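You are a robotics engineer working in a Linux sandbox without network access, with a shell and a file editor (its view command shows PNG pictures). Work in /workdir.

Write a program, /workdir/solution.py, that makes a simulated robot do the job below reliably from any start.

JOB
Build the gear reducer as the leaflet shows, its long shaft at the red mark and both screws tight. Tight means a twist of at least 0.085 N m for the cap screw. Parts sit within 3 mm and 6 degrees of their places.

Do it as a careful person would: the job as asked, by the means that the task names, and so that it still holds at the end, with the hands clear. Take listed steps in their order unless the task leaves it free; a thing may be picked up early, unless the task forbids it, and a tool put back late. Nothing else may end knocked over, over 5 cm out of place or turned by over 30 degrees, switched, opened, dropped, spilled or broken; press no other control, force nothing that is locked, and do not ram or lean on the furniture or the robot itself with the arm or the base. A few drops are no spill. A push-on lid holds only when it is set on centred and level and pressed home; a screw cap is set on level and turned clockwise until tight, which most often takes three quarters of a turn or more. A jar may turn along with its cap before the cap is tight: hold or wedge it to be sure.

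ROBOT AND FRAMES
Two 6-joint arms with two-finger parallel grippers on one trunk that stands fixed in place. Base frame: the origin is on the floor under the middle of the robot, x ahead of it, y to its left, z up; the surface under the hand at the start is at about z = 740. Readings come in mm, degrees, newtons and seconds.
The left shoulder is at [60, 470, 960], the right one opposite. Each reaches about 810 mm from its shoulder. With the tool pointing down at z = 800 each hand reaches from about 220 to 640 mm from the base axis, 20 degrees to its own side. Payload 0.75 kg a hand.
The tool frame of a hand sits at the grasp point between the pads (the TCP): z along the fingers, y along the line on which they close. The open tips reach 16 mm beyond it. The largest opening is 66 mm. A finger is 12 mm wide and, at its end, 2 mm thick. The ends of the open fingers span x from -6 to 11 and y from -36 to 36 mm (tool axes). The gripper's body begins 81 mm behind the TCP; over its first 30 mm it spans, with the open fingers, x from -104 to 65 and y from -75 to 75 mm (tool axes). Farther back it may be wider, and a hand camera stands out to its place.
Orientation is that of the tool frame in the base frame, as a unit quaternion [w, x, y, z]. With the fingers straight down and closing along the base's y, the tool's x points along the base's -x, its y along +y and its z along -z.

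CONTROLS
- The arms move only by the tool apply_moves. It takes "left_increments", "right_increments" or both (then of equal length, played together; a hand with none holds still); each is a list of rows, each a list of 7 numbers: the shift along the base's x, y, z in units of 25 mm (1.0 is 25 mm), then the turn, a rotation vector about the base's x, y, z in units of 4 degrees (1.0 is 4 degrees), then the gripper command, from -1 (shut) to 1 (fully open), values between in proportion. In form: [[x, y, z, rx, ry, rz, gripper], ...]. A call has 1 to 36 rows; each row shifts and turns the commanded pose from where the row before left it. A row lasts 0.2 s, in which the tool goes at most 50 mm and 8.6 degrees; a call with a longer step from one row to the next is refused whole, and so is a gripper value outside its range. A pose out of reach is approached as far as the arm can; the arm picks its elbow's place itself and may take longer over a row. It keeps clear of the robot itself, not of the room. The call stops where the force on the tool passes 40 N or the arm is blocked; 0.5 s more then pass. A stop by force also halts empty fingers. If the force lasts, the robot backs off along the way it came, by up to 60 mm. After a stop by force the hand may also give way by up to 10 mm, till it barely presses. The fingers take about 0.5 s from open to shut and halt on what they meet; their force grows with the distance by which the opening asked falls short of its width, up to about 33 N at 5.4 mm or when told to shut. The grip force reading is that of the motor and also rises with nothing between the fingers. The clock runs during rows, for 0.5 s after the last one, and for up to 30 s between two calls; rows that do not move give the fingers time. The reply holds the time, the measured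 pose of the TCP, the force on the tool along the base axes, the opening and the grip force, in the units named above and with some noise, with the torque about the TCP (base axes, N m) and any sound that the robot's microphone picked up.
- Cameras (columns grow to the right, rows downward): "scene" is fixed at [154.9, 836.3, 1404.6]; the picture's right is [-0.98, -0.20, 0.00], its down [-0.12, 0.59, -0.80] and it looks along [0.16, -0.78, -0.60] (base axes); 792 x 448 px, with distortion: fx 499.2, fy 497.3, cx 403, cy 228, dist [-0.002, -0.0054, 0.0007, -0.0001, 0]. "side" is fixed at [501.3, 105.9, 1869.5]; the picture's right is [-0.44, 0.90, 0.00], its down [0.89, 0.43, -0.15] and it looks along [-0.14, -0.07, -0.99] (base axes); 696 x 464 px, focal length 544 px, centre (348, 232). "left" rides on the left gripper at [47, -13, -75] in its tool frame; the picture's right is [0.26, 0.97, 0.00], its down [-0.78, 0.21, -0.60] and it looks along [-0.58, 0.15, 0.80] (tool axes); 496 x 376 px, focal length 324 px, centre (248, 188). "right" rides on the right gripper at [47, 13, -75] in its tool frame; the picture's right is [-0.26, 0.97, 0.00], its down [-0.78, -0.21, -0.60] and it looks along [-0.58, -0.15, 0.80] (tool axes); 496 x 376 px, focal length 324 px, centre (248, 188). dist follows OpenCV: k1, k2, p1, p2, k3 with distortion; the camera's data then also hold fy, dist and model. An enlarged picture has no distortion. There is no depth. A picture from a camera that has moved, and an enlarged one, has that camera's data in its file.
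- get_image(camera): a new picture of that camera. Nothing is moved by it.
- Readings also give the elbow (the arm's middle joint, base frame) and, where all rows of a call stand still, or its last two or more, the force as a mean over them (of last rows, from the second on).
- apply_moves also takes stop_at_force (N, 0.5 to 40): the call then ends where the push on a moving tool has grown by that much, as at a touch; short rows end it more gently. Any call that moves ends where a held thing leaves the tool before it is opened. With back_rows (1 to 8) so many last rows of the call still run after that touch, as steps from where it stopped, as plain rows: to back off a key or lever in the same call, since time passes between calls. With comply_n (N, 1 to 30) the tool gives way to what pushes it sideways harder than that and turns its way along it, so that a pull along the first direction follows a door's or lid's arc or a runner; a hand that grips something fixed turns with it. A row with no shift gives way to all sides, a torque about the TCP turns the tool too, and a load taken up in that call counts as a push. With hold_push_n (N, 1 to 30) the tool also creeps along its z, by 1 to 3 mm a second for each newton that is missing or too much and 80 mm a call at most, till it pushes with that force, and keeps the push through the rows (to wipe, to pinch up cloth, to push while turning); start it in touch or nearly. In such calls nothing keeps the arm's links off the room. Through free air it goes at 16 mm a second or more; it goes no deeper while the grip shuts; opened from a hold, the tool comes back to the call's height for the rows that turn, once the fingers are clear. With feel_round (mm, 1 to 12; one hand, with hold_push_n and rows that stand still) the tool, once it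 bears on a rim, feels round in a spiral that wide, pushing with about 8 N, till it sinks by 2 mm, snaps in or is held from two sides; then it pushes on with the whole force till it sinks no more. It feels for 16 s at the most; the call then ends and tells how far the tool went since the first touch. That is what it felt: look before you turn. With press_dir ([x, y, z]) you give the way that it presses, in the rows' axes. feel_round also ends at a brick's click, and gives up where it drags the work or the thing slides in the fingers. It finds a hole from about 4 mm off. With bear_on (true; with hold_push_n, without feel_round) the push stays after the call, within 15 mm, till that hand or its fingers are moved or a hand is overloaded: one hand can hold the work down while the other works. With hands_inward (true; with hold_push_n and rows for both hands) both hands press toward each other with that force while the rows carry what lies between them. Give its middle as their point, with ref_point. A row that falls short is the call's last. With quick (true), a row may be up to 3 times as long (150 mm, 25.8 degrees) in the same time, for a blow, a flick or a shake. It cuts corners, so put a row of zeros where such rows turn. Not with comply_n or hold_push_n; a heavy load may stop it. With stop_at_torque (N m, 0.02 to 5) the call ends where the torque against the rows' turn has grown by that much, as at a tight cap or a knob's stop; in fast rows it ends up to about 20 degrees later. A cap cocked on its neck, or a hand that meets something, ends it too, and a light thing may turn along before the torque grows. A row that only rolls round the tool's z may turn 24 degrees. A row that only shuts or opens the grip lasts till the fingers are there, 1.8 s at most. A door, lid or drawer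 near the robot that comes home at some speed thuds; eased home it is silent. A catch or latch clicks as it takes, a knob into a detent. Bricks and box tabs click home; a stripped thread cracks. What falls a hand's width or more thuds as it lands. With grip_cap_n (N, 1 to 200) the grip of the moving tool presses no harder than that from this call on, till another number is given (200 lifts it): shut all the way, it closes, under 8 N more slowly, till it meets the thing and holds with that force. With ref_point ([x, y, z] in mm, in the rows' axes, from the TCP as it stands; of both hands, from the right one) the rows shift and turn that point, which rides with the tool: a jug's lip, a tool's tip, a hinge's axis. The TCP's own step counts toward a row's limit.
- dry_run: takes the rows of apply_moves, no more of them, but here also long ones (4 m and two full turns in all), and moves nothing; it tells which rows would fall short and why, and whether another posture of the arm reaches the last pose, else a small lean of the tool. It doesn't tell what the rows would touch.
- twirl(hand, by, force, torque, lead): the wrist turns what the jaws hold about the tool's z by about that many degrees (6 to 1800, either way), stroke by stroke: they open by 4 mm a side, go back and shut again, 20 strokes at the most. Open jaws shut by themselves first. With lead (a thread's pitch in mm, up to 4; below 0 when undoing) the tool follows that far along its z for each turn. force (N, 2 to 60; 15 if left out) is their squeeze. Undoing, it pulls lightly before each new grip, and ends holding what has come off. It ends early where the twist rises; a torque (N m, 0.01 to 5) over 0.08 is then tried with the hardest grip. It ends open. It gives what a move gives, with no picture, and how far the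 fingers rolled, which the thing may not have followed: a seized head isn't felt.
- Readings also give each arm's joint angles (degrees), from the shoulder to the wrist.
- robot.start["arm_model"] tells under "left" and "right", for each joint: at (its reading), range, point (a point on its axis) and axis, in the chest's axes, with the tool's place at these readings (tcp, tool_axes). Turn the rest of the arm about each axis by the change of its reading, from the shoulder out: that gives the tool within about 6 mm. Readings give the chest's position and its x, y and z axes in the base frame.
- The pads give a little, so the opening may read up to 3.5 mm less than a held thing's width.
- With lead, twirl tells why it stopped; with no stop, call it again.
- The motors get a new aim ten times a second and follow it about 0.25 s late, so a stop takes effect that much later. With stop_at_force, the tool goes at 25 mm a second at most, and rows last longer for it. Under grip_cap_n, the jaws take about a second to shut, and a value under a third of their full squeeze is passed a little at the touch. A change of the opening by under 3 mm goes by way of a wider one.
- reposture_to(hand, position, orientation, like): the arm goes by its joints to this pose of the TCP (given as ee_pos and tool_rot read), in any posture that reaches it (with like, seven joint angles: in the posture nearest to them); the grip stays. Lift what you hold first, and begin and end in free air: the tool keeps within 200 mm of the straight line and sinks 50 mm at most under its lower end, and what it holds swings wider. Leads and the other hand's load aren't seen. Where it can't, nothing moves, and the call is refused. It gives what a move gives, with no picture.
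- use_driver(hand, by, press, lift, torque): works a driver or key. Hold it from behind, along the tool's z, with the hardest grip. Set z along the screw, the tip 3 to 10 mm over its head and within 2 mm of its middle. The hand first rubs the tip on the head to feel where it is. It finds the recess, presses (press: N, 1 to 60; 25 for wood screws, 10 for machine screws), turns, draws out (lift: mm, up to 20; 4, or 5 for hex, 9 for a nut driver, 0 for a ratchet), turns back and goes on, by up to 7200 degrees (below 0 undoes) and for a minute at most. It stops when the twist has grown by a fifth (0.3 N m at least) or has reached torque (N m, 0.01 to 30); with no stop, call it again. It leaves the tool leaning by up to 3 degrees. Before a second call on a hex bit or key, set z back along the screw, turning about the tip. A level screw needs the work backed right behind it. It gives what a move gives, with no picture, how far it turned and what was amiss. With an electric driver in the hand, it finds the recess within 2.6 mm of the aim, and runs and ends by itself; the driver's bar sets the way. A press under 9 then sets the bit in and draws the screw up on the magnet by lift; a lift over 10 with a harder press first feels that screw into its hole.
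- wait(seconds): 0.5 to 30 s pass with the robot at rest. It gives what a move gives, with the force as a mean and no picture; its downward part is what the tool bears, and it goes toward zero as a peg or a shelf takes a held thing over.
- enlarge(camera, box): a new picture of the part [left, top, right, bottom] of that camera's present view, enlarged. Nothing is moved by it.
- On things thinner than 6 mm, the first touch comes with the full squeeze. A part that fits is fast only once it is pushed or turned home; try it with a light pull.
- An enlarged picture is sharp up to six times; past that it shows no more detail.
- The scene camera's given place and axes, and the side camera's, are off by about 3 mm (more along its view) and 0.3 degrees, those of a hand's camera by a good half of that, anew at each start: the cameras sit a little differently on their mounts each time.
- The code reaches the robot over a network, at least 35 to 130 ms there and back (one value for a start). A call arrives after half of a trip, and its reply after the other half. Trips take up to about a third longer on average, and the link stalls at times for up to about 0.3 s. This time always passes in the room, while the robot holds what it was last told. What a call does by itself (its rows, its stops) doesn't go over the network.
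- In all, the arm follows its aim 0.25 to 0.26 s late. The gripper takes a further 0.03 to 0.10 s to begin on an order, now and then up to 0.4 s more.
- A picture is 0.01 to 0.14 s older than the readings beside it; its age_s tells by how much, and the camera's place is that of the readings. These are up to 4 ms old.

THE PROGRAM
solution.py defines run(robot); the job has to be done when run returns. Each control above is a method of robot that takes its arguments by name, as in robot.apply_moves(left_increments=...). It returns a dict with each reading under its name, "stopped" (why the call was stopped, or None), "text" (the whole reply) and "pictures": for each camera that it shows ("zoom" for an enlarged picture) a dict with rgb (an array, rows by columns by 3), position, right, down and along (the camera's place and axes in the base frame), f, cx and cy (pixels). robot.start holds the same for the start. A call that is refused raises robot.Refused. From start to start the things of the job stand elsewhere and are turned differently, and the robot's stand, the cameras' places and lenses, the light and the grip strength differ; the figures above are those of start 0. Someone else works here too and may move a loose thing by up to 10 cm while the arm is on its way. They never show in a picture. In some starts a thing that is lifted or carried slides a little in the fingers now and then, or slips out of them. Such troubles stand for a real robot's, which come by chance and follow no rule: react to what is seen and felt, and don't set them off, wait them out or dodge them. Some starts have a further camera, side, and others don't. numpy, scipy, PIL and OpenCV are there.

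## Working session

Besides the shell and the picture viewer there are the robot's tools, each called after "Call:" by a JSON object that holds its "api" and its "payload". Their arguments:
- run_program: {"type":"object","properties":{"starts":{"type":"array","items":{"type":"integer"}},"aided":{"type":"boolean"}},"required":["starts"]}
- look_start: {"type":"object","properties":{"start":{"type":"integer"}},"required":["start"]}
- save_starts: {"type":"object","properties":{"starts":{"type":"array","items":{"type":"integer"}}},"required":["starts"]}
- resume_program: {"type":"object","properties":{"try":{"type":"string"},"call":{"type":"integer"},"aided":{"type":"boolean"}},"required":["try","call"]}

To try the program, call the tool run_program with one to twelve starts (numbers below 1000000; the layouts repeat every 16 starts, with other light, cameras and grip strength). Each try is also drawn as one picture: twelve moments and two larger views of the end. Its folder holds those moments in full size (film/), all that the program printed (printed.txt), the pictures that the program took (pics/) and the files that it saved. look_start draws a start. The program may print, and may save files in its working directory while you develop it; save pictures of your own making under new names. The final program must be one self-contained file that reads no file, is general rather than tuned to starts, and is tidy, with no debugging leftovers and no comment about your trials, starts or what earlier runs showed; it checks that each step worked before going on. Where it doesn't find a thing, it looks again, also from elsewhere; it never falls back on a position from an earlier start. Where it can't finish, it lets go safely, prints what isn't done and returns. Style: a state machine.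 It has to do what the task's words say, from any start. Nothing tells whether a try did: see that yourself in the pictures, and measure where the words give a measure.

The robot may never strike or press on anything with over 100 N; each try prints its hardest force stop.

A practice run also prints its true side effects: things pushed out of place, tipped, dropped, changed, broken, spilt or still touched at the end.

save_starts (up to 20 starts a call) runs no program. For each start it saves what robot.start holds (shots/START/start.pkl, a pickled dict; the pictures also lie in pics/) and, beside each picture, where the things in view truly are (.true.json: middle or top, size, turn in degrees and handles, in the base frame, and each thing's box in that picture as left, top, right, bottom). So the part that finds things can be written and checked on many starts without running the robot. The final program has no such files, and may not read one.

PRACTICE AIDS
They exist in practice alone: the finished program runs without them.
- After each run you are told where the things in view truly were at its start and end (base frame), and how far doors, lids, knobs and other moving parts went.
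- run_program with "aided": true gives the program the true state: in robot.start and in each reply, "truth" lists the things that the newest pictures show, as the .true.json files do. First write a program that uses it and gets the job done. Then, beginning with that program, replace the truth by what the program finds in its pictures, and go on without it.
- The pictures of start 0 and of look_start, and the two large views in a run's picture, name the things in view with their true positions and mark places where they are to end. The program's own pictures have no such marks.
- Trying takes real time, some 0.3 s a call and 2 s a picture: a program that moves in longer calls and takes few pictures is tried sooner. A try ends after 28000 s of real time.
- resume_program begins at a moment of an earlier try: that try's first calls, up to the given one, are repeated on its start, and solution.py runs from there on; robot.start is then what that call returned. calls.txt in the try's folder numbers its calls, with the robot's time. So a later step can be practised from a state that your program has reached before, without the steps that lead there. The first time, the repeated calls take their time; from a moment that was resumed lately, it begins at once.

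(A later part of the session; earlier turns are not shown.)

View /tmp/a.png

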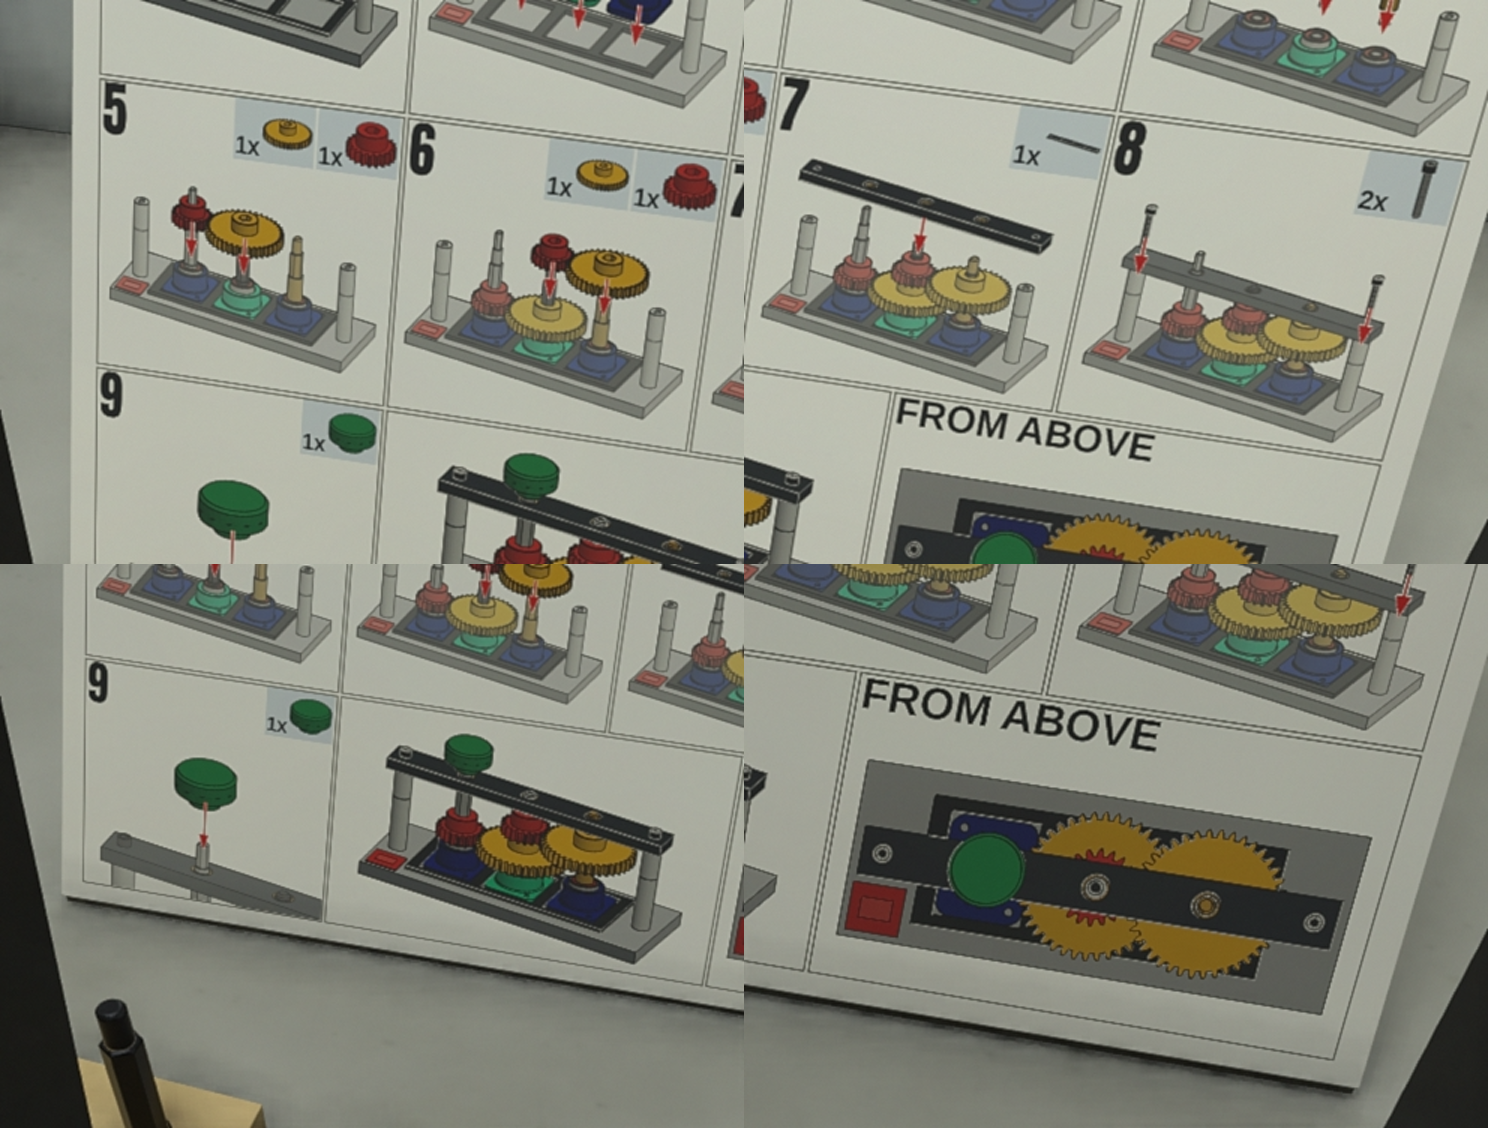

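View /tmp/m0.png

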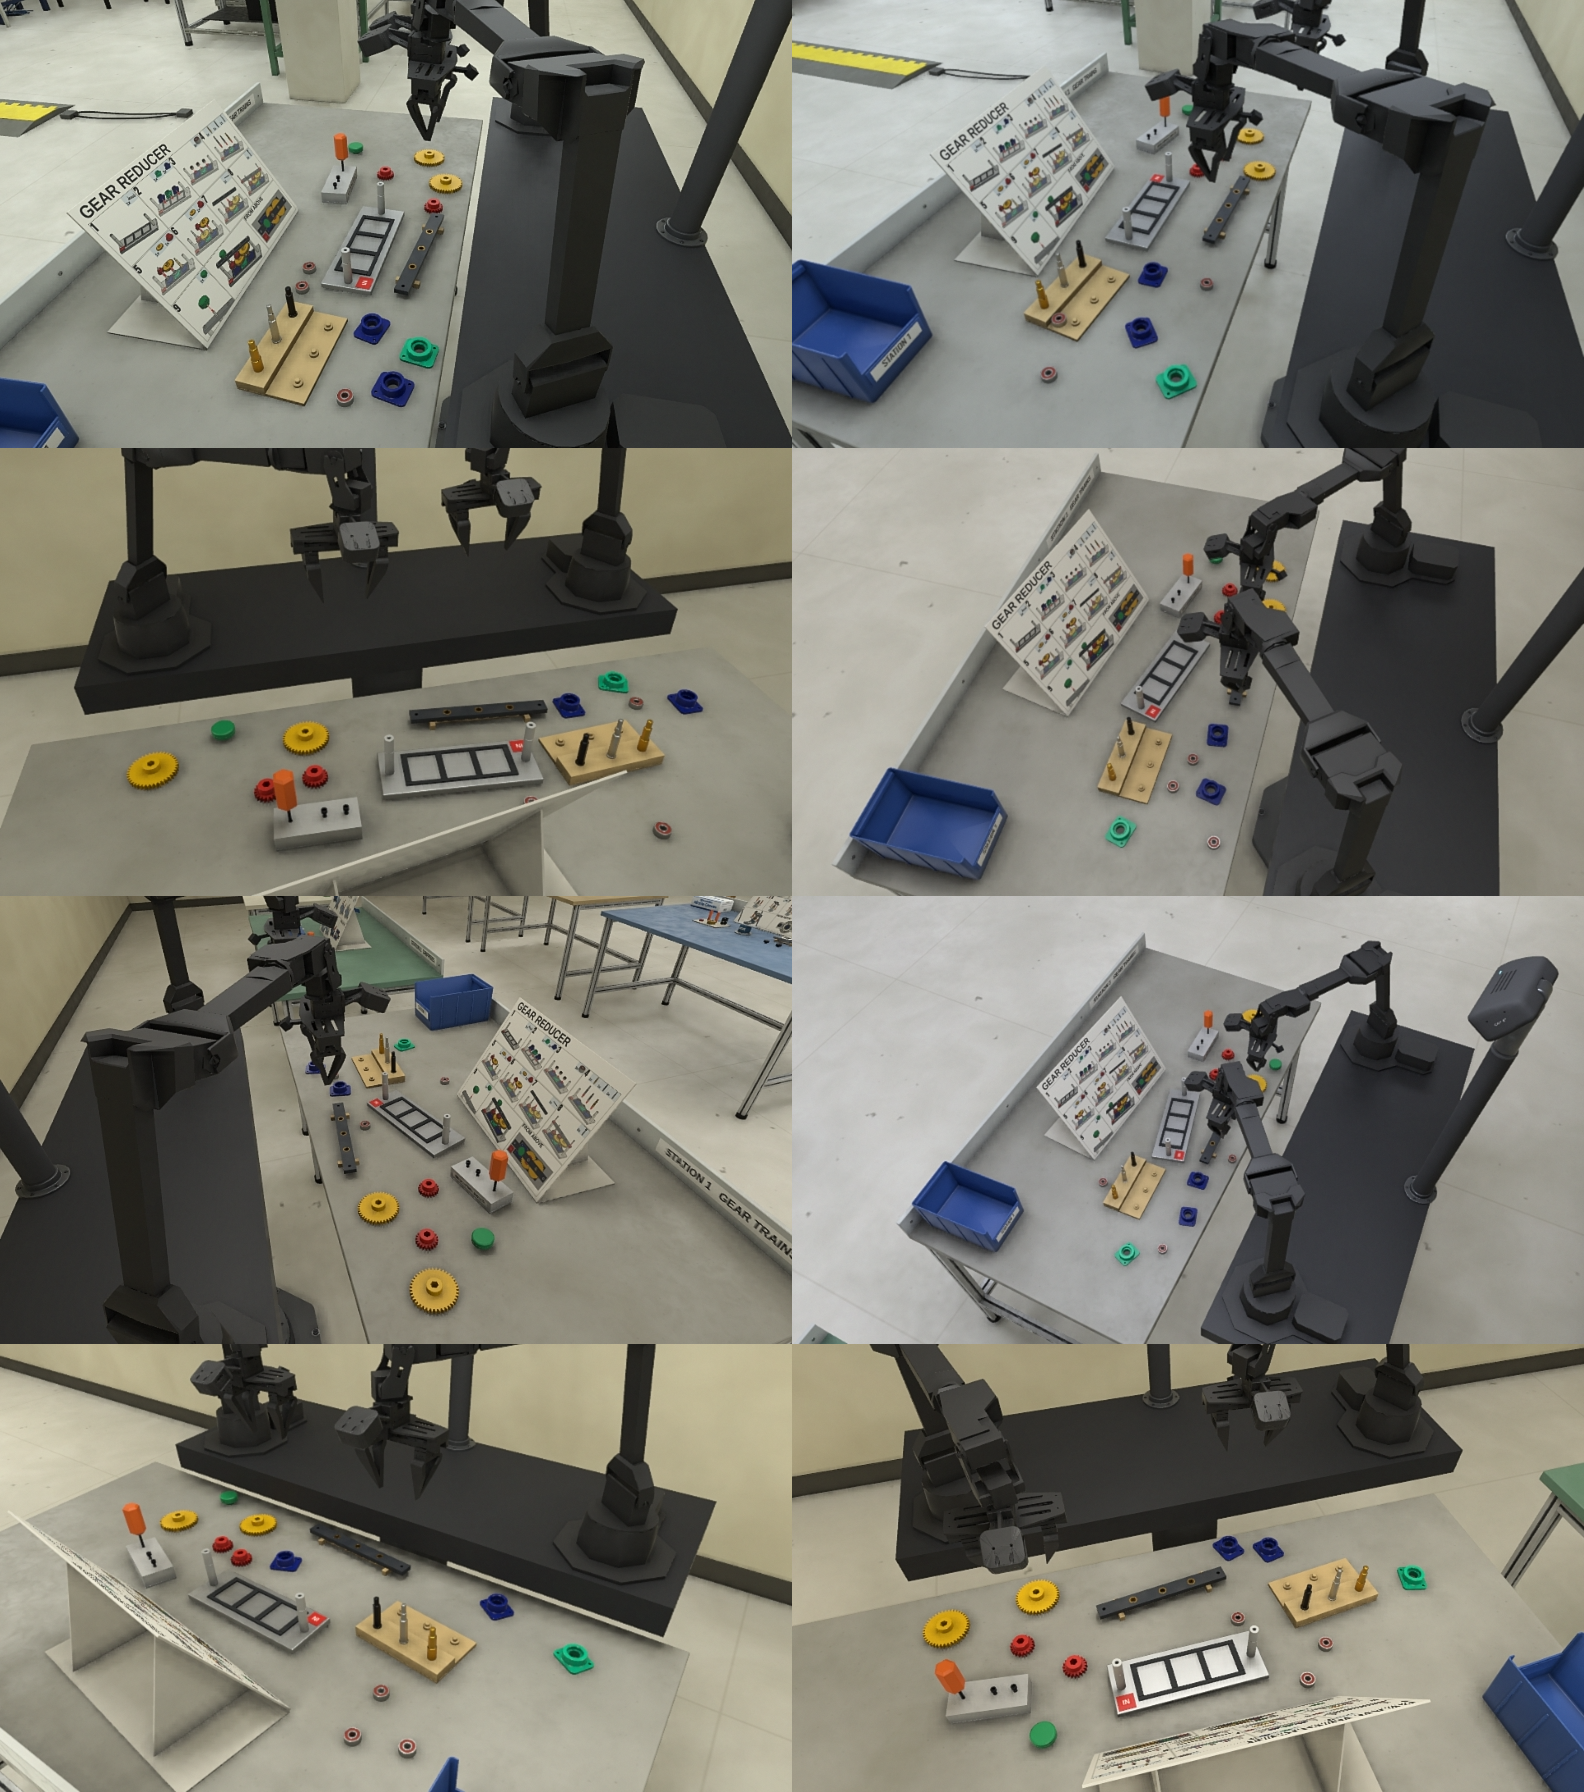

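View /tmp/m1.png

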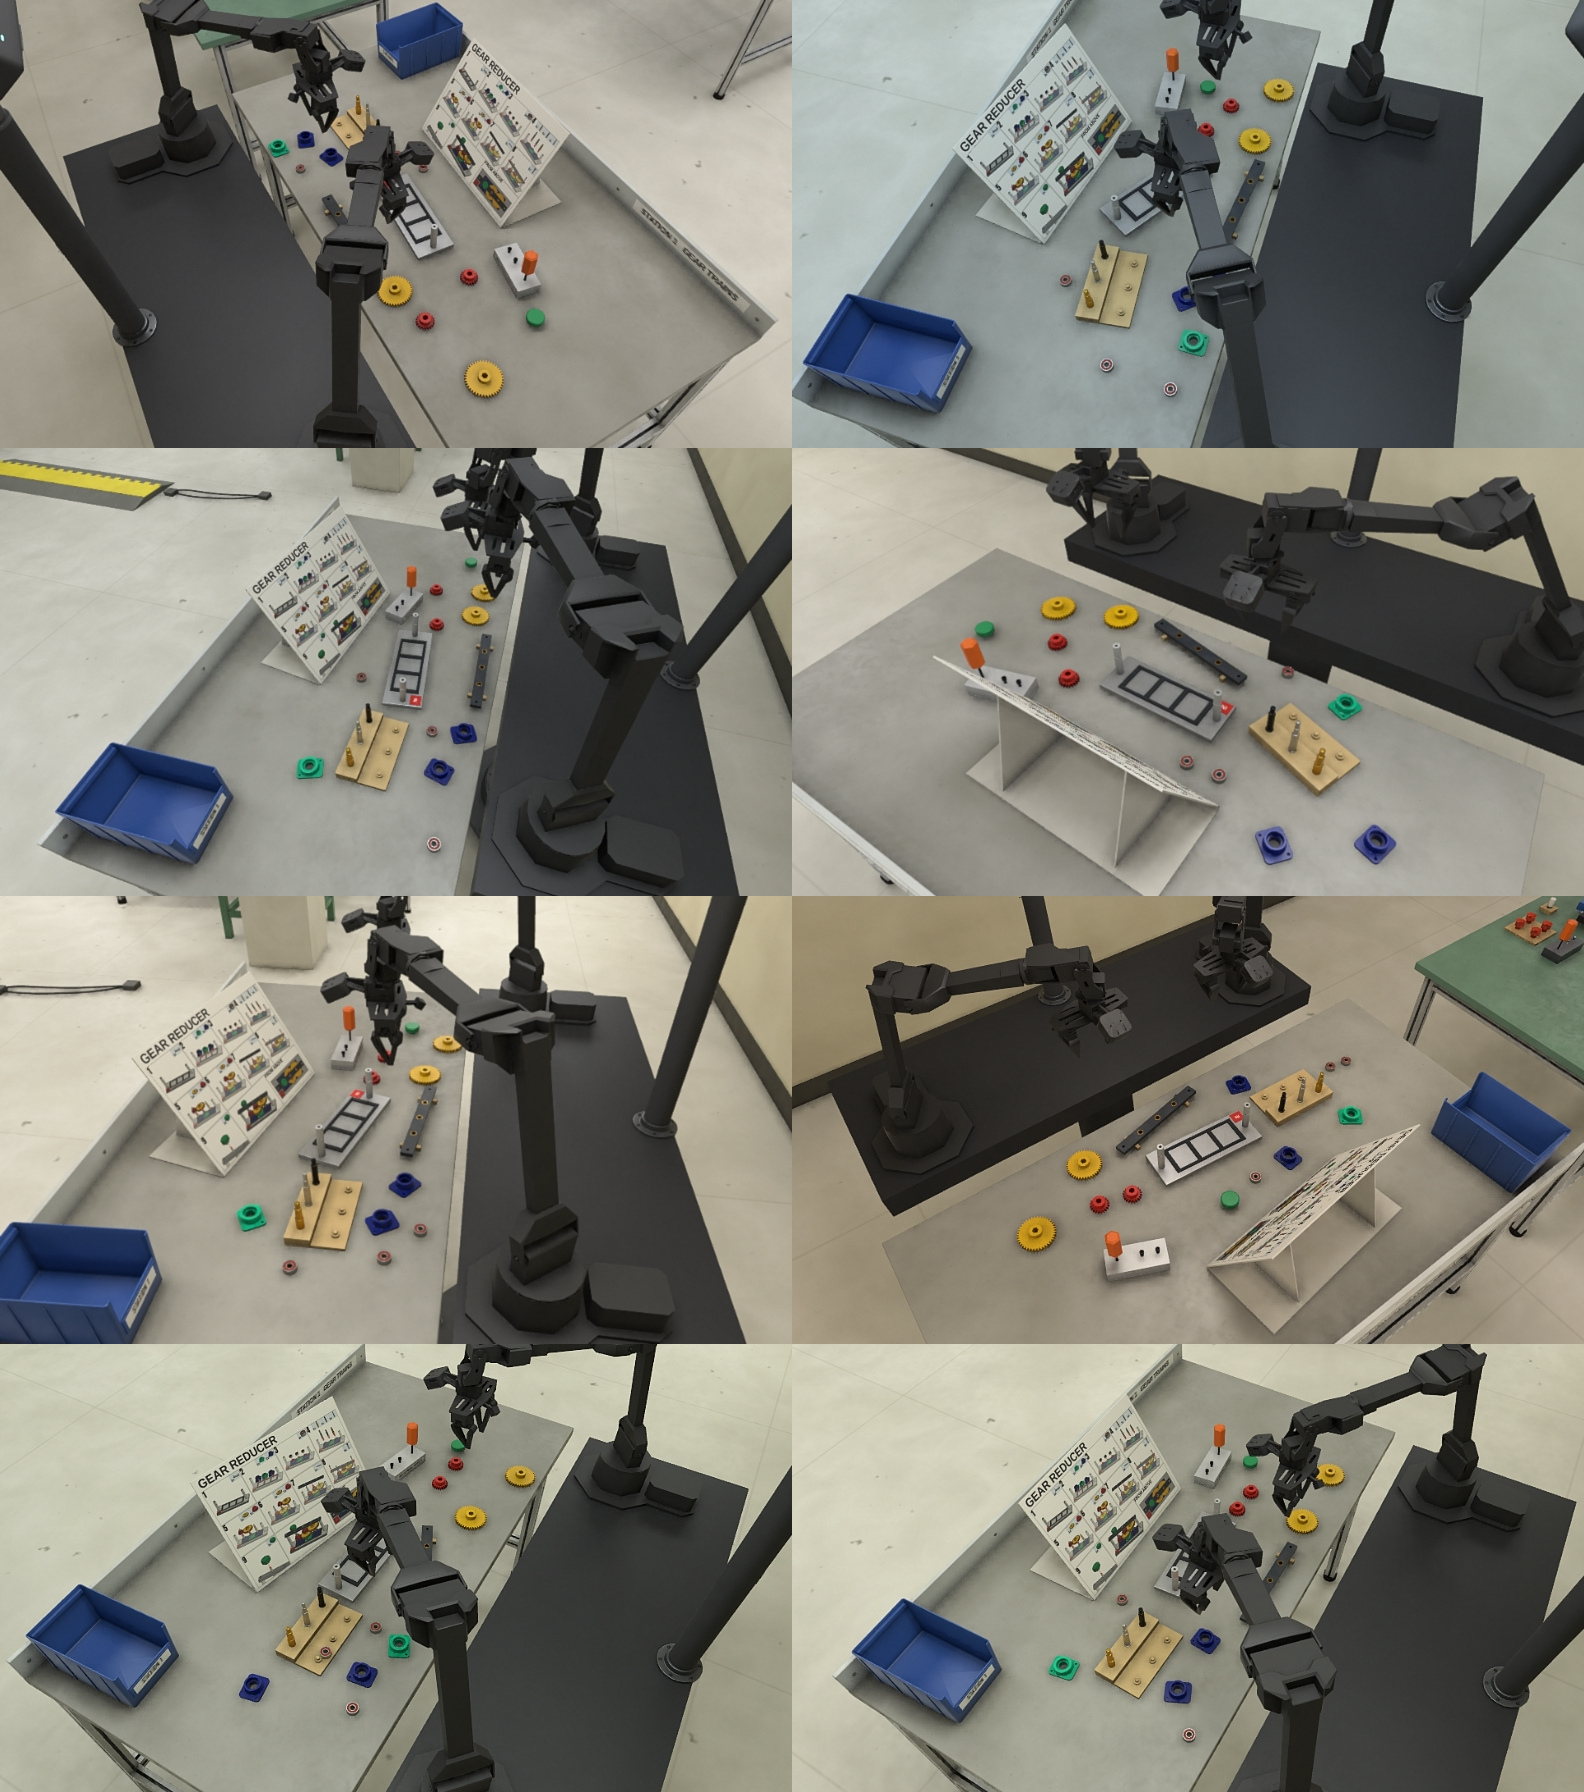

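```bash
cd /workdir; python3 -c "
import json,glob
for s in range(16):
    T={}
    for f in glob.glob(f'shots/{s}/pics/*.true.json'):
        for t in json.load(open(f))['things']:
            T[(t['name'],tuple(t['centre']))]=t
    print(s, '; '.join(f\"{''.join(w[0] for w in k[0].split())} {int(k[1][0])},{int(k[1][1])}\"+(f\",{int(t['yaw'])}\" if k[0] in('reducer base','bridge bar','long shaft') else '')+(f\",z{int(t['foot_top_z'][0])}\" if t['foot_top_z'][0]!=740 and 'shaft' not in k[0] and 'bar' not in k[0] else '') for k,t in sorted(T.items())))
print(set((t['name'],tuple(t['size'])) for s in range(16) for f in glob.glob(f'shots/{s}/pics/*.true.json') for t in json.load(open(f))['things']))
"
```

```text
0 bb 337,408; bb 486,191; bb 492,135; bb 280,49,-97; fh 241,300; fh 269,377; fh 331,263; hw 535,-365; lg 266,-237; lg 327,-361; ls 476,334,-95; rb 397,48,-92; ss 470,275; sg 280,-126; sg 424,-252; ss 481,394
1 bb 367,218; bb 549,501; bb 588,399,z748; bb 393,-26,-93; fh 347,442; fh 441,368; fh 478,226; hw 650,-474; lg 363,-219; lg 433,-388; ls 620,324,-96; rb 565,29,90; ss 613,264; sg 473,-261; sg 514,-163; ss 626,383
2 bb 352,424; bb 546,125; bb 641,301; bb 318,112,-96; fh 281,414; fh 329,294; fh 369,520; hw 258,-357; lg 304,-212; lg 327,-475; ls 488,293,-87; rb 443,34,-95; ss 492,233; sg 407,-207; sg 420,-287; ss 485,353
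3 bb 297,383; bb 392,208; bb 416,284; bb 345,-87,-86; fh 333,271; fh 355,129; fh 494,412; hw 508,-438; lg 313,-284; lg 343,-436; ls 548,247,-90; rb 522,-6,-104; ss 547,187; sg 435,-223; sg 439,-328; ss 548,307
4 bb 413,350; bb 436,90; bb 706,220; bb 375,56,-96; fh 368,412; fh 413,271; fh 667,464; hw 552,-328; lg 391,-185; lg 429,-394; ls 575,350,-90; rb 556,66,-70; ss 575,290; sg 455,-291; sg 506,-167; ss 575,410
5 bb 321,77; bb 375,430; bb 632,318; bb 397,2,-87; fh 357,308; fh 383,189; fh 457,483; hw 340,-327; lg 373,-221; lg 495,-507; ls 571,291,-87; rb 530,35,-75; ss 574,231; sg 504,-305; sg 505,-204; ss 568,351
6 bb 516,256; bb 582,346; bb 608,268; bb 219,-5,-96; fh 225,320; fh 278,486; fh 328,-111; hw 205,-402; lg 250,-264; lg 335,-431; ls 412,232,-97; rb 469,-54,-92; ss 404,172; sg 354,-268; sg 369,-198; ss 419,291
7 bb 422,-9; bb 520,127; bb 580,65; bb 327,-132,-84; fh 239,33; fh 267,112; fh 420,364; hw 560,-388; lg 263,-368; lg 292,-540; ls 435,177,-84; rb 507,-132,90; ss 441,117; sg 370,-407; sg 441,-321; ss 428,236
8 bb 304,338; bb 561,253; bb 598,171; bb 317,67,-90; fh 283,446; fh 364,438; fh 398,339; hw 573,-364; lg 335,-139; lg 392,-426; ls 542,387,-89; rb 488,41,-94; ss 543,327; sg 355,-244; sg 508,-194; ss 541,447
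9 bb 272,307; bb 410,299; bb 570,146; bb 258,-169,-95; fh 259,198; fh 268,11; fh 303,105; hw 445,-510; lg 261,-565; lg 277,-370; ls 498,131,-83; rb 459,-141,59; ss 506,71; sg 368,-468; sg 406,-365; ss 490,190
10 bb 259,520; bb 326,266; bb 546,156; bb 248,41,-87; fh 253,249; fh 286,361; fh 563,437; hw 365,-438; lg 295,-295; lg 302,-176; ls 475,350,-90; rb 436,84,-82; ss 475,290; sg 405,-101; sg 445,-261; ss 475,410
11 bb 221,44; bb 523,49; bb 529,-15; bb 272,-148,-103; fh 245,182; fh 499,330; fh 588,190; hw 469,-600; lg 261,-369; lg 316,-517; ls 412,139,-110; rb 416,-136,-90; ss 391,83; sg 410,-435; sg 482,-339; ss 433,195
12 bb 253,275; bb 311,350; bb 474,393; bb 291,-56,-96; fh 298,154; fh 328,262; fh 583,283; hw 359,-486; lg 252,-422; lg 299,-258; ls 475,250,-90; rb 454,-19,74; ss 475,190; sg 412,-329; sg 432,-221; ss 475,310
13 bb 384,498; bb 393,547; bb 544,108; bb 272,17,-77; fh 291,258; fh 539,420; fh 543,208; hw 560,19; lg 280,-195; lg 380,-369; ls 435,340,-92; rb 404,64,-94; ss 433,280; sg 395,-221; sg 415,-147; ss 437,400
14 bb 339,368; bb 400,173; bb 459,287,z748; bb 382,-36,-64; fh 331,188; fh 365,289; fh 547,427; hw 512,-484; lg 308,-459; lg 360,-246; ls 532,248,-89; rb 528,3,88; ss 534,188; sg 486,-416; sg 490,-324; ss 531,308
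15 bb 290,146; bb 307,370; bb 613,161; bb 332,-56,-90; fh 377,298; fh 388,158; fh 625,373; hw 561,-405; lg 345,-280; lg 350,-476; ls 529,261,-91; rb 527,-44,-86; ss 528,201; sg 509,-307; sg 512,-232; ss 531,321
{('large gear', (84.0, 84.0, 22.0)), ('reducer base', (270.0, 100.0, 92.0)), ('bridge bar', (260.0, 28.0, 10.0)), ('flanged housing', (58.0, 48.0, 20.0)), ('ball bearing', (26.0, 26.0, 12.0)), ('small gear', (44.0, 44.0, 22.0)), ('stepped shaft', (16.0, 16.0, 81.0)), ('short shaft', (16.0, 16.0, 81.0)), ('flanged housing', (58.0, 48.0, 23.0)), ('hand wheel', (42.0, 42.0, 22.0)), ('long shaft', (16.0, 16.0, 98.0))}
```

```bash
cd /workdir; cat > solution.py <<'E'
import numpy as np, pickle, time
from scipy.spatial.transform import Rotation as Rot
LOG=[]
def quat(q): return Rot.from_quat([q[1],q[2],q[3],q[0]]).as_matrix()
DOWN=np.diag([-1.,1,-1])
def Rz(a): return Rot.from_euler('z',a,degrees=True).as_matrix()
def Ry(a): return Rot.from_euler('y',a,degrees=True).as_matrix()
class R:
    def __init__(s,robot): s.robot=robot; s.r=robot.start; s.g={'left':1,'right':1}
    def pose(s,h): return np.array(s.r[h+'_ee_pos']),quat(s.r[h+'_tool_rot'])
    def rel(s,h,d,rv=(0,0,0),n=None,still=0,**k):
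        d=np.array(d,float);rv=np.array(rv,float)
        n=n or int(max(1,np.ceil(np.linalg.norm(d)/30),np.ceil(np.linalg.norm(rv)/7)))
        rows=[list(d/25/n)+list(rv/4/n)+[s.g[h]]]*n+[[0]*6+[s.g[h]]]*still
        t=time.time()
        s.r=s.robot.apply_moves(**{h+'_increments':rows},**k)
        print('rel',h,d.round(1),rv.round(1),'->',s.r[h+'_ee_pos'],(Rot.from_matrix(s.pose(h)[1]@DOWN.T).as_rotvec(degrees=True)).round(2),s.r[h+'_wrist_force'],s.r['stopped'],list(s.r.get('pictures',{})),round(time.time()-t,2))
    def go(s,h,p,Rm=DOWN,it=1):
        for i in range(it):
            p0,R0=s.pose(h)
            s.rel(h,np.array(p)-p0,Rot.from_matrix(Rm@R0.T).as_rotvec(degrees=True))
    def pic(s,h,box=None):
        t=time.time()
        r=s.robot.get_image(camera=h) if box is None else s.robot.enlarge(camera=h,box=box)
        print('pic',round(time.time()-t,2), list(r))
        LOG.append((h,box,dict(s.r),r))
def run(robot):
    a=R(robot)
    a.rel('left',[0,0,0]); print(a.r['text']); print(list(a.r))
    a.rel('left',[0,0,0])
    for d in ([0,0,-20],[0,0,-20],[0,0,-1],[0,0,-1],[0,0,-1],[0,0,1],[0,0,1],[0,0,1],[0,0,1],[0,0,1],[1,0,0],[1,0,0],[1,0,0],[1,0,0],[-1,0,0],[-1,0,0],[-1,0,0],[-1,0,0],[0,1,0],[0,1,0],[0,1,0],[0,1,0],[0,-1,0],[0,-1,0],[0,-1,0],[0,-1,0]):
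        a.rel('left',d)
    a.go('right',[300,-300,1000],it=2)
    a.go('left',[400,60,1060],Ry(-15)@DOWN,it=3)
    a.pic('left')
    for b in ([90,120,250,240],[240,120,400,240],[90,220,250,340],[240,220,400,340]): a.pic('left',b)
    a.go('left',[380,48,900],it=3)
    a.pic('left')
    a.pic('left',[124,60,372,248])
    a.go('left',[440,335,900],it=2); a.pic('left'); a.pic('left',[124,60,372,248])
    a.go('right',[470,-200,940],it=2); a.pic('right'); a.pic('right',[124,60,372,248])
    pickle.dump(LOG,open('log.pkl','wb'))
E
```

```text
(no output)
```

Call:
{"api": "run_program", "payload": {"starts": [0]}}

```text
start 0: the program ran to its end; ended at 40 s after 51 calls; force stops 0; side effects: none; picture: runs/003_start0/film.png
truly, at the start (base frame, mm): reducer base middle [397.0, 48.0, 786.0], turned -92.0 degrees; flanged housing middle [269.0, 377.0, 751.0], turned 168.0 degrees; ball bearing middle [337.0, 408.0, 746.0], turned -133.0 degrees; long shaft middle [476.0, 334.0, 795.0], turned -95.0 degrees; flanged housing middle [241.0, 300.0, 750.0], turned 171.0 degrees; ball bearing middle [492.0, 135.0, 746.0], turned -131.0 degrees; short shaft middle [470.0, 275.0, 786.0], turned -95.0 degrees; flanged housing middle [331.0, 263.0, 751.0], turned 75.0 degrees; ball bearing middle [486.0, 191.0, 746.0], turned 55.0 degrees; stepped shaft middle [481.0, 394.0, 786.0], turned -95.0 degrees; small gear middle [280.0, -126.0, 751.0], turned -110.0 degrees; large gear middle [266.0, -237.0, 751.0], turned 5.0 degrees; small gear middle [424.0, -252.0, 751.0], turned -36.0 degrees; large gear middle [327.0, -361.0, 751.0], turned 73.0 degrees; bridge bar middle [280.0, 49.0, 757.0], turned -97.0 degrees; hand wheel middle [535.0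, -365.0, 751.0], turned 106.0 degrees
truly, at the end (base frame, mm): reducer base middle [397.0, 48.0, 786.0], turned -92.0 degrees; flanged housing middle [269.0, 377.0, 751.0], turned 168.0 degrees; ball bearing middle [337.0, 408.0, 746.0], turned -133.0 degrees; long shaft middle [476.0, 334.0, 795.0], turned -95.0 degrees; flanged housing middle [241.0, 300.0, 750.0], turned 171.0 degrees; ball bearing middle [492.0, 135.0, 746.0], turned -131.0 degrees; short shaft middle [470.0, 275.0, 786.0], turned -95.0 degrees; flanged housing middle [331.0, 263.0, 751.0], turned 75.0 degrees; ball bearing middle [486.0, 191.0, 746.0], turned 55.0 degrees; stepped shaft middle [481.0, 394.0, 786.0], turned -95.0 degrees; small gear middle [280.0, -126.0, 751.0], turned -110.0 degrees; large gear middle [266.0, -237.0, 751.0], turned 5.0 degrees; small gear middle [424.0, -252.0, 751.0], turned -36.0 degrees; large gear middle [327.0, -361.0, 751.0], turned 73.0 degrees; bridge bar middle [280.0, 49.0, 757.0], turned -97.0 degrees; hand wheel middle [535.0, -365.0, 751.0], turned 106.0 degrees

rel left [ 0. -1.  0.] [0. 0. 0.] -> [263.2, 121.8, 1028.6] [ 1.26  0.57 -0.23] [0.2, 0.6, -1.3] None [] 0.58
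rel left [ 0. -1.  0.] [0. 0. 0.] -> [263.2, 121.8, 1028.8] [ 1.26  0.57 -0.23] [-0.5, 1.2, -1.2] None [] 0.53
rel right [  20.  -233.6  -52.7] [ 0.8 -0.3 -0.3] -> [299.8, -299.2, 1001.2] [-0.11  0.57  0.  ] [2.4, 2.1, 1.5] None [] 2.23
rel right [ 0.2 -0.8 -1.2] [ 0.1 -0.6  0. ] -> [300.0, -300.3, 1000.0] [0.46 0.34 0.11] [2.9, 2.5, 1.2] None [] 0.61
rel left [136.7 -61.5  30.7] [ -1.2 -15.5   0.1] -> [398.8, 58.6, 1060.5] [ -0.57 -14.59  -0.23] [-4.5, 6.0, -3.5] None [] 1.52
rel left [ 1.2  1.4 -0.5] [ 0.5 -0.4  0.3] -> [401.8, 60.1, 1061.2] [  0.23 -15.4    0.11] [-4.7, 5.3, -2.6] None [] 0.77
rel left [-1.8 -0.1 -1.2] [-0.2  0.4 -0.1] -> [400.8, 59.2, 1060.6] [  0.   -15.06   0.  ] [0.6, 0.6, 1.4] None [] 1.3
pic 1.76 ['stopped', 'text', 'taken', 'pictures']
pic 0.7 ['stopped', 'text', '3.10 times; it has an f, cx and cy of its own', 'pictures']
pic 0.64 ['stopped', 'text', '3.10 times; it has an f, cx and cy of its own', 'pictures']
pic 0.87 ['stopped', 'text', '3.10 times; it has an f, cx and cy of its own', 'pictures']
pic 0.72 ['stopped', 'text', '3.10 times; it has an f, cx and cy of its own', 'pictures']
rel left [ -20.8  -11.2 -160.6] [ 0.  15.1  0. ] -> [377.9, 48.1, 905.1] [-0.34 -0.57  0.11] [0.4, -0.7, 1.2] None [] 1.67
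rel left [ 2.1 -0.1 -5.1] [ 0.3  0.6 -0.1] -> [378.8, 50.6, 894.3] [0.46 0.69 0.11] [-4.1, 4.7, -0.6] None [] 0.78
rel left [ 1.2 -2.6  5.7] [-0.5 -0.7 -0.1] -> [380.4, 48.8, 896.6] [0.23 0.34 0.11] [-4.4, 5.2, -1.3] None [] 0.83
pic 1.11 ['stopped', 'text', 'taken', 'pictures']
pic 0.71 ['stopped', 'text', '2.00 times; it has an f, cx and cy of its own', 'pictures']
rel left [ 59.6 286.2   3.4] [-0.2 -0.3 -0.1] -> [439.1, 332.7, 901.6] [-0.34  0.92  0.  ] [4.4, -1.4, -0.4] None [] 1.71
rel left [ 0.9  2.3 -1.6] [ 0.3 -0.9  0. ] -> [439.4, 333.6, 899.8] [-0.34 -0.11 -0.11] [4.5, -1.4, -0.3] None [] 1.45
pic 0.95 ['stopped', 'text', 'taken', 'pictures']
pic 0.76 ['stopped', 'text', '2.00 times; it has an f, cx and cy of its own', 'pictures']
rel right [170.7 101.2 -59.9] [-0.3 -0.1 -0.1] -> [464.6, -201.0, 938.5] [ 0.23 -0.11 -0.11] [-4.2, -2.3, -1.4] None [] 1.72
rel right [5.4 1.  1.5] [-0.2  0.1  0.1] -> [471.2, -199.0, 940.3] [ 0.   -0.23 -0.11] [-4.9, -3.6, -0.7] None [] 0.68
pic 1.0 ['stopped', 'text', 'taken', 'pictures']
pic 0.64 ['stopped', 'text', '2.00 times; it has an f, cx and cy of its own', 'pictures']
```

```bash
cd /workdir; d=$(ls -d runs/* | tail -1); ls $d $d/pics; cut -c1-220 $d/printed.txt
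```

```text
runs/003_start0:
calls.txt
film
film.png
log.pkl
pics
printed.txt
solution.py

runs/003_start0/pics:
000_left.json
000_left.png
000_right.json
000_right.png
000_scene.json
000_scene.png
000_side.json
000_side.png
039_left.json
039_left.png
040_zoom.json
040_zoom.png
041_zoom.json
041_zoom.png
042_zoom.json
042_zoom.png
043_zoom.json
043_zoom.png
047_left.json
047_left.png
048_zoom.json
048_zoom.png
052_left.json
052_left.png
053_zoom.json
053_zoom.png
056_right.json
056_right.png
057_zoom.json
057_zoom.png
rel left [0. 0. 0.] [0. 0. 0.] -> [263.4, 119.4, 1069.6] [ 0.8   0.34 -0.23] [0.0, -0.3, 0.6] None [] 0.63
t: 0.9
left_ee_pos: [263.4, 119.4, 1069.6]
left_tool_rot: [-0.003, 0.002, 1.0, 0.007]
left_wrist_force: [0.0, -0.3, 0.6]
left_mean force: [0.37, -0.26, 0.19]
left_moment: [-0.05, 0.03, -0.02]
left_opening: 66.1
left_gripper_force: 0.0
left_joint angles: [59.9, 9.8, 0.0, 75.7, 0.0, 95.5, 59.7]
left_elbow: [115.5, 372.2, 1248.0]
right_ee_pos: [280.2, -66.2, 1053.0]
right_tool_rot: [-0.004, -0.003, 1.0, -0.008]
right_wrist_force: [1.3, 2.1, 1.0]
right_mean force: [0.98, 2.12, 1.35]
right_moment: [-0.08, 0.1, 0.03]
right_opening: 65.9
right_gripper_force: 0.0
right_joint angles: [61.4, 21.6, 0.0, 61.6, 0.1, 97.8, 61.0]
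right_elbow: [135.8, -325.0, 1217.5]
left joints allow a turn about the tool's z of: [230.0, -110.0]
chest position: [0.1, -0.0, 960.0]
chest axes: [[1.0, 0.0, 0.0], [0.0, 1.0, 0.0], [0.0, 0.0, 1.0]]
['stopped', 'text', 't', 'left_ee_pos', 'left_tool_rot', 'left_wrist_force', 'left_mean force', 'left_moment', 'left_opening', 'left_gripper_force', 'left_joint angles', 'left_elbow', 'right_ee_pos', 'right_tool_rot', 'r
rel left [0. 0. 0.] [0. 0. 0.] -> [263.4, 119.4, 1069.6] [ 0.8   0.34 -0.23] [0.2, -0.4, 1.0] None [] 0.56
rel left [  0.   0. -20.] [0. 0. 0.] -> [263.7, 119.6, 1050.1] [ 1.15  0.46 -0.23] [2.3, -2.8, 1.6] None [] 0.58
rel left [  0.   0. -20.] [0. 0. 0.] -> [262.9, 120.2, 1029.5] [ 1.15  0.46 -0.23] [2.4, -3.9, 1.6] None [] 0.6
rel left [ 0.  0. -1.] [0. 0. 0.] -> [262.9, 120.1, 1028.0] [ 1.03  0.46 -0.23] [1.9, -2.2, 1.5] None [] 0.74
rel left [ 0.  0. -1.] [0. 0. 0.] -> [263.0, 120.0, 1028.0] [ 1.03  0.46 -0.23] [1.1, -1.8, 0.6] None [] 0.76
rel left [ 0.  0. -1.] [0. 0. 0.] -> [263.3, 119.4, 1027.9] [ 0.92  0.34 -0.23] [0.9, -1.5, 2.1] None [] 0.78
rel left [0. 0. 1.] [0. 0. 0.] -> [263.3, 119.4, 1027.8] [ 0.92  0.34 -0.23] [0.9, -1.8, 0.6] None [] 1.49
rel left [0. 0. 1.] [0. 0. 0.] -> [263.3, 119.5, 1027.7] [ 0.92  0.34 -0.23] [0.8, -1.2, 0.3] None [] 0.54
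rel left [0. 0. 1.] [0. 0. 0.] -> [263.2, 119.6, 1027.8] [ 0.92  0.34 -0.23] [-0.1, -0.4, -1.1] None [] 0.73
rel left [0. 0. 1.] [0. 0. 0.] -> [262.9, 120.0, 1028.0] [ 1.15  0.46 -0.23] [1.0, 0.0, -1.4] None [] 0.59
rel left [0. 0. 1.] [0. 0. 0.] -> [262.6, 120.6, 1028.2] [ 1.26  0.57 -0.23] [-1.4, 2.2, -2.1] None [] 0.55
rel left [1. 0. 0.] [0. 0. 0.] -> [262.7, 120.6, 1028.4] [ 1.26  0.57 -0.23] [-0.7, 0.6, -1.8] None [] 0.55
rel left [1. 0. 0.] [0. 0. 0.] -> [262.6, 120.5, 1029.4] [ 1.26  0.46 -0.23] [-1.5, 1.6, -1.6] None [] 0.79
rel left [1. 0. 0.] [0. 0. 0.] -> [263.4, 120.6, 1029.6] [ 1.15  0.46 -0.23] [-1.4, 2.6, -1.2] None [] 1.27
rel left [1. 0. 0.] [0. 0. 0.] -> [265.2, 121.2, 1030.1] [ 1.15  0.46 -0.11] [-2.1, 2.9, -1.7] None [] 0.71
rel left [-1.  0.  0.] [0. 0. 0.] -> [265.3, 121.2, 1030.3] [ 1.03  0.46 -0.11] [-1.0, 1.3, -1.5] None [] 0.53
rel left [-1.  0.  0.] [0. 0. 0.] -> [265.3, 121.1, 1030.3] [ 1.03  0.46 -0.11] [-0.3, 1.2, 0.1] None [] 0.52
rel left [-1.  0.  0.] [0. 0. 0.] -> [264.5, 120.5, 1030.2] [ 1.03  0.46 -0.23] [-0.8, 0.6, 0.1] None [] 0.56
rel left [-1.  0.  0.] [0. 0. 0.] -> [264.0, 120.2, 1030.2] [ 1.03  0.46 -0.23] [0.9, -1.1, 0.2] None [] 0.54
rel left [0. 1. 0.] [0. 0. 0.] -> [264.0, 120.3, 1030.4] [ 1.03  0.46 -0.23] [0.6, -1.2, 0.2] None [] 0.62
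rel left [0. 1. 0.] [0. 0. 0.] -> [264.0, 120.4, 1030.4] [ 1.03  0.46 -0.23] [2.3, -2.5, 0.0] None [] 1.2
rel left [0. 1. 0.] [0. 0. 0.] -> [263.5, 120.8, 1029.7] [ 1.15  0.46 -0.23] [1.2, -3.9, 1.3] None [] 0.85
rel left [0. 1. 0.] [0. 0. 0.] -> [263.2, 121.7, 1028.4] [ 1.26  0.57 -0.23] [2.4, -5.0, 2.5] None [] 0.54
rel left [ 0. -1.  0.] [0. 0. 0.] -> [263.2, 121.8, 1028.4] [ 1.26  0.57 -0.23] [2.4, -5.1, 0.8] None [] 0.63
rel left [ 0. -1.  0.] [0. 0. 0.] -> [263.1, 121.9, 1028.5] [ 1.26  0.57 -0.23] [-0.7, -0.2, -0.7] None [] 0.73
rel left [ 0. -1.  0.] [0. 0. 0.] -> [263.2, 121.8, 1028.6] [ 1.26  0.57 -0.23] [0.2, 0.6, -1.3] None [] 0.58
rel left [ 0. -1.  0.] [0. 0. 0.] -> [263.2, 121.8, 1028.8] [ 1.26  0.57 -0.23] [-0.5, 1.2, -1.2] None [] 0.53
rel right [  20.  -233.6  -52.7] [ 0.8 -0.3 -0.3] -> [299.8, -299.2, 1001.2] [-0.11  0.57  0.  ] [2.4, 2.1, 1.5] None [] 2.23
rel right [ 0.2 -0.8 -1.2] [ 0.1 -0.6  0. ] -> [300.0, -300.3, 1000.0] [0.46 0.34 0.11] [2.9, 2.5, 1.2] None [] 0.61
rel left [136.7 -61.5  30.7] [ -1.2 -15.5   0.1] -> [398.8, 58.6, 1060.5] [ -0.57 -14.59  -0.23] [-4.5, 6.0, -3.5] None [] 1.52
rel left [ 1.2  1.4 -0.5] [ 0.5 -0.4  0.3] -> [401.8, 60.1, 1061.2] [  0.23 -15.4    0.11] [-4.7, 5.3, -2.6] None [] 0.77
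rel left [-1.8 -0.1 -1.2] [-0.2  0.4 -0.1] -> [400.8, 59.2, 1060.6] [  0.   -15.06   0.  ] [0.6, 0.6, 1.4] None [] 1.3
pic 1.76 ['stopped', 'text', 'taken', 'pictures']
pic 0.7 ['stopped', 'text', '3.10 times; it has an f, cx and cy of its own', 'pictures']
pic 0.64 ['stopped', 'text', '3.10 times; it has an f, cx and cy of its own', 'pictures']
pic 0.87 ['stopped', 'text', '3.10 times; it has an f, cx and cy of its own', 'pictures']
pic 0.72 ['stopped', 'text', '3.10 times; it has an f, cx and cy of its own', 'pictures']
rel left [ -20.8  -11.2 -160.6] [ 0.  15.1  0. ] -> [377.9, 48.1, 905.1] [-0.34 -0.57  0.11] [0.4, -0.7, 1.2] None [] 1.67
rel left [ 2.1 -0.1 -5.1] [ 0.3  0.6 -0.1] -> [378.8, 50.6, 894.3] [0.46 0.69 0.11] [-4.1, 4.7, -0.6] None [] 0.78
rel left [ 1.2 -2.6  5.7] [-0.5 -0.7 -0.1] -> [380.4, 48.8, 896.6] [0.23 0.34 0.11] [-4.4, 5.2, -1.3] None [] 0.83
pic 1.11 ['stopped', 'text', 'taken', 'pictures']
pic 0.71 ['stopped', 'text', '2.00 times; it has an f, cx and cy of its own', 'pictures']
rel left [ 59.6 286.2   3.4] [-0.2 -0.3 -0.1] -> [439.1, 332.7, 901.6] [-0.34  0.92  0.  ] [4.4, -1.4, -0.4] None [] 1.71
rel left [ 0.9  2.3 -1.6] [ 0.3 -0.9  0. ] -> [439.4, 333.6, 899.8] [-0.34 -0.11 -0.11] [4.5, -1.4, -0.3] None [] 1.45
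pic 0.95 ['stopped', 'text', 'taken', 'pictures']
pic 0.76 ['stopped', 'text', '2.00 times; it has an f, cx and cy of its own', 'pictures']
rel right [170.7 101.2 -59.9] [-0.3 -0.1 -0.1] -> [464.6, -201.0, 938.5] [ 0.23 -0.11 -0.11] [-4.2, -2.3, -1.4] None [] 1.72
rel right [5.4 1.  1.5] [-0.2  0.1  0.1] -> [471.2, -199.0, 940.3] [ 0.   -0.23 -0.11] [-4.9, -3.6, -0.7] None [] 0.68
pic 1.0 ['stopped', 'text', 'taken', 'pictures']
pic 0.64 ['stopped', 'text', '2.00 times; it has an f, cx and cy of its own', 'pictures']
```

```bash
cd /workdir/runs/003_start0/pics; python3 -c "
import cv2,glob,numpy as np
def L(n,s=1.5): return cv2.resize(cv2.rotate(cv2.imread(n),cv2.ROTATE_180),None,fx=s,fy=s,interpolation=cv2.INTER_CUBIC)
cv2.imwrite('/tmp/a.png',np.vstack([np.hstack([L('043_zoom.png'),L('042_zoom.png')]),np.hstack([L('041_zoom.png'),L('040_zoom.png')])]))
cv2.imwrite('/tmp/b.png',np.vstack([np.hstack([L('047_left.png',1),L('052_left.png',1),L('056_right.png',1)]),np.hstack([L('048_zoom.png',1),L('053_zoom.png',1),L('057_zoom.png',1)])]))
"
```

```text
(no output)
```

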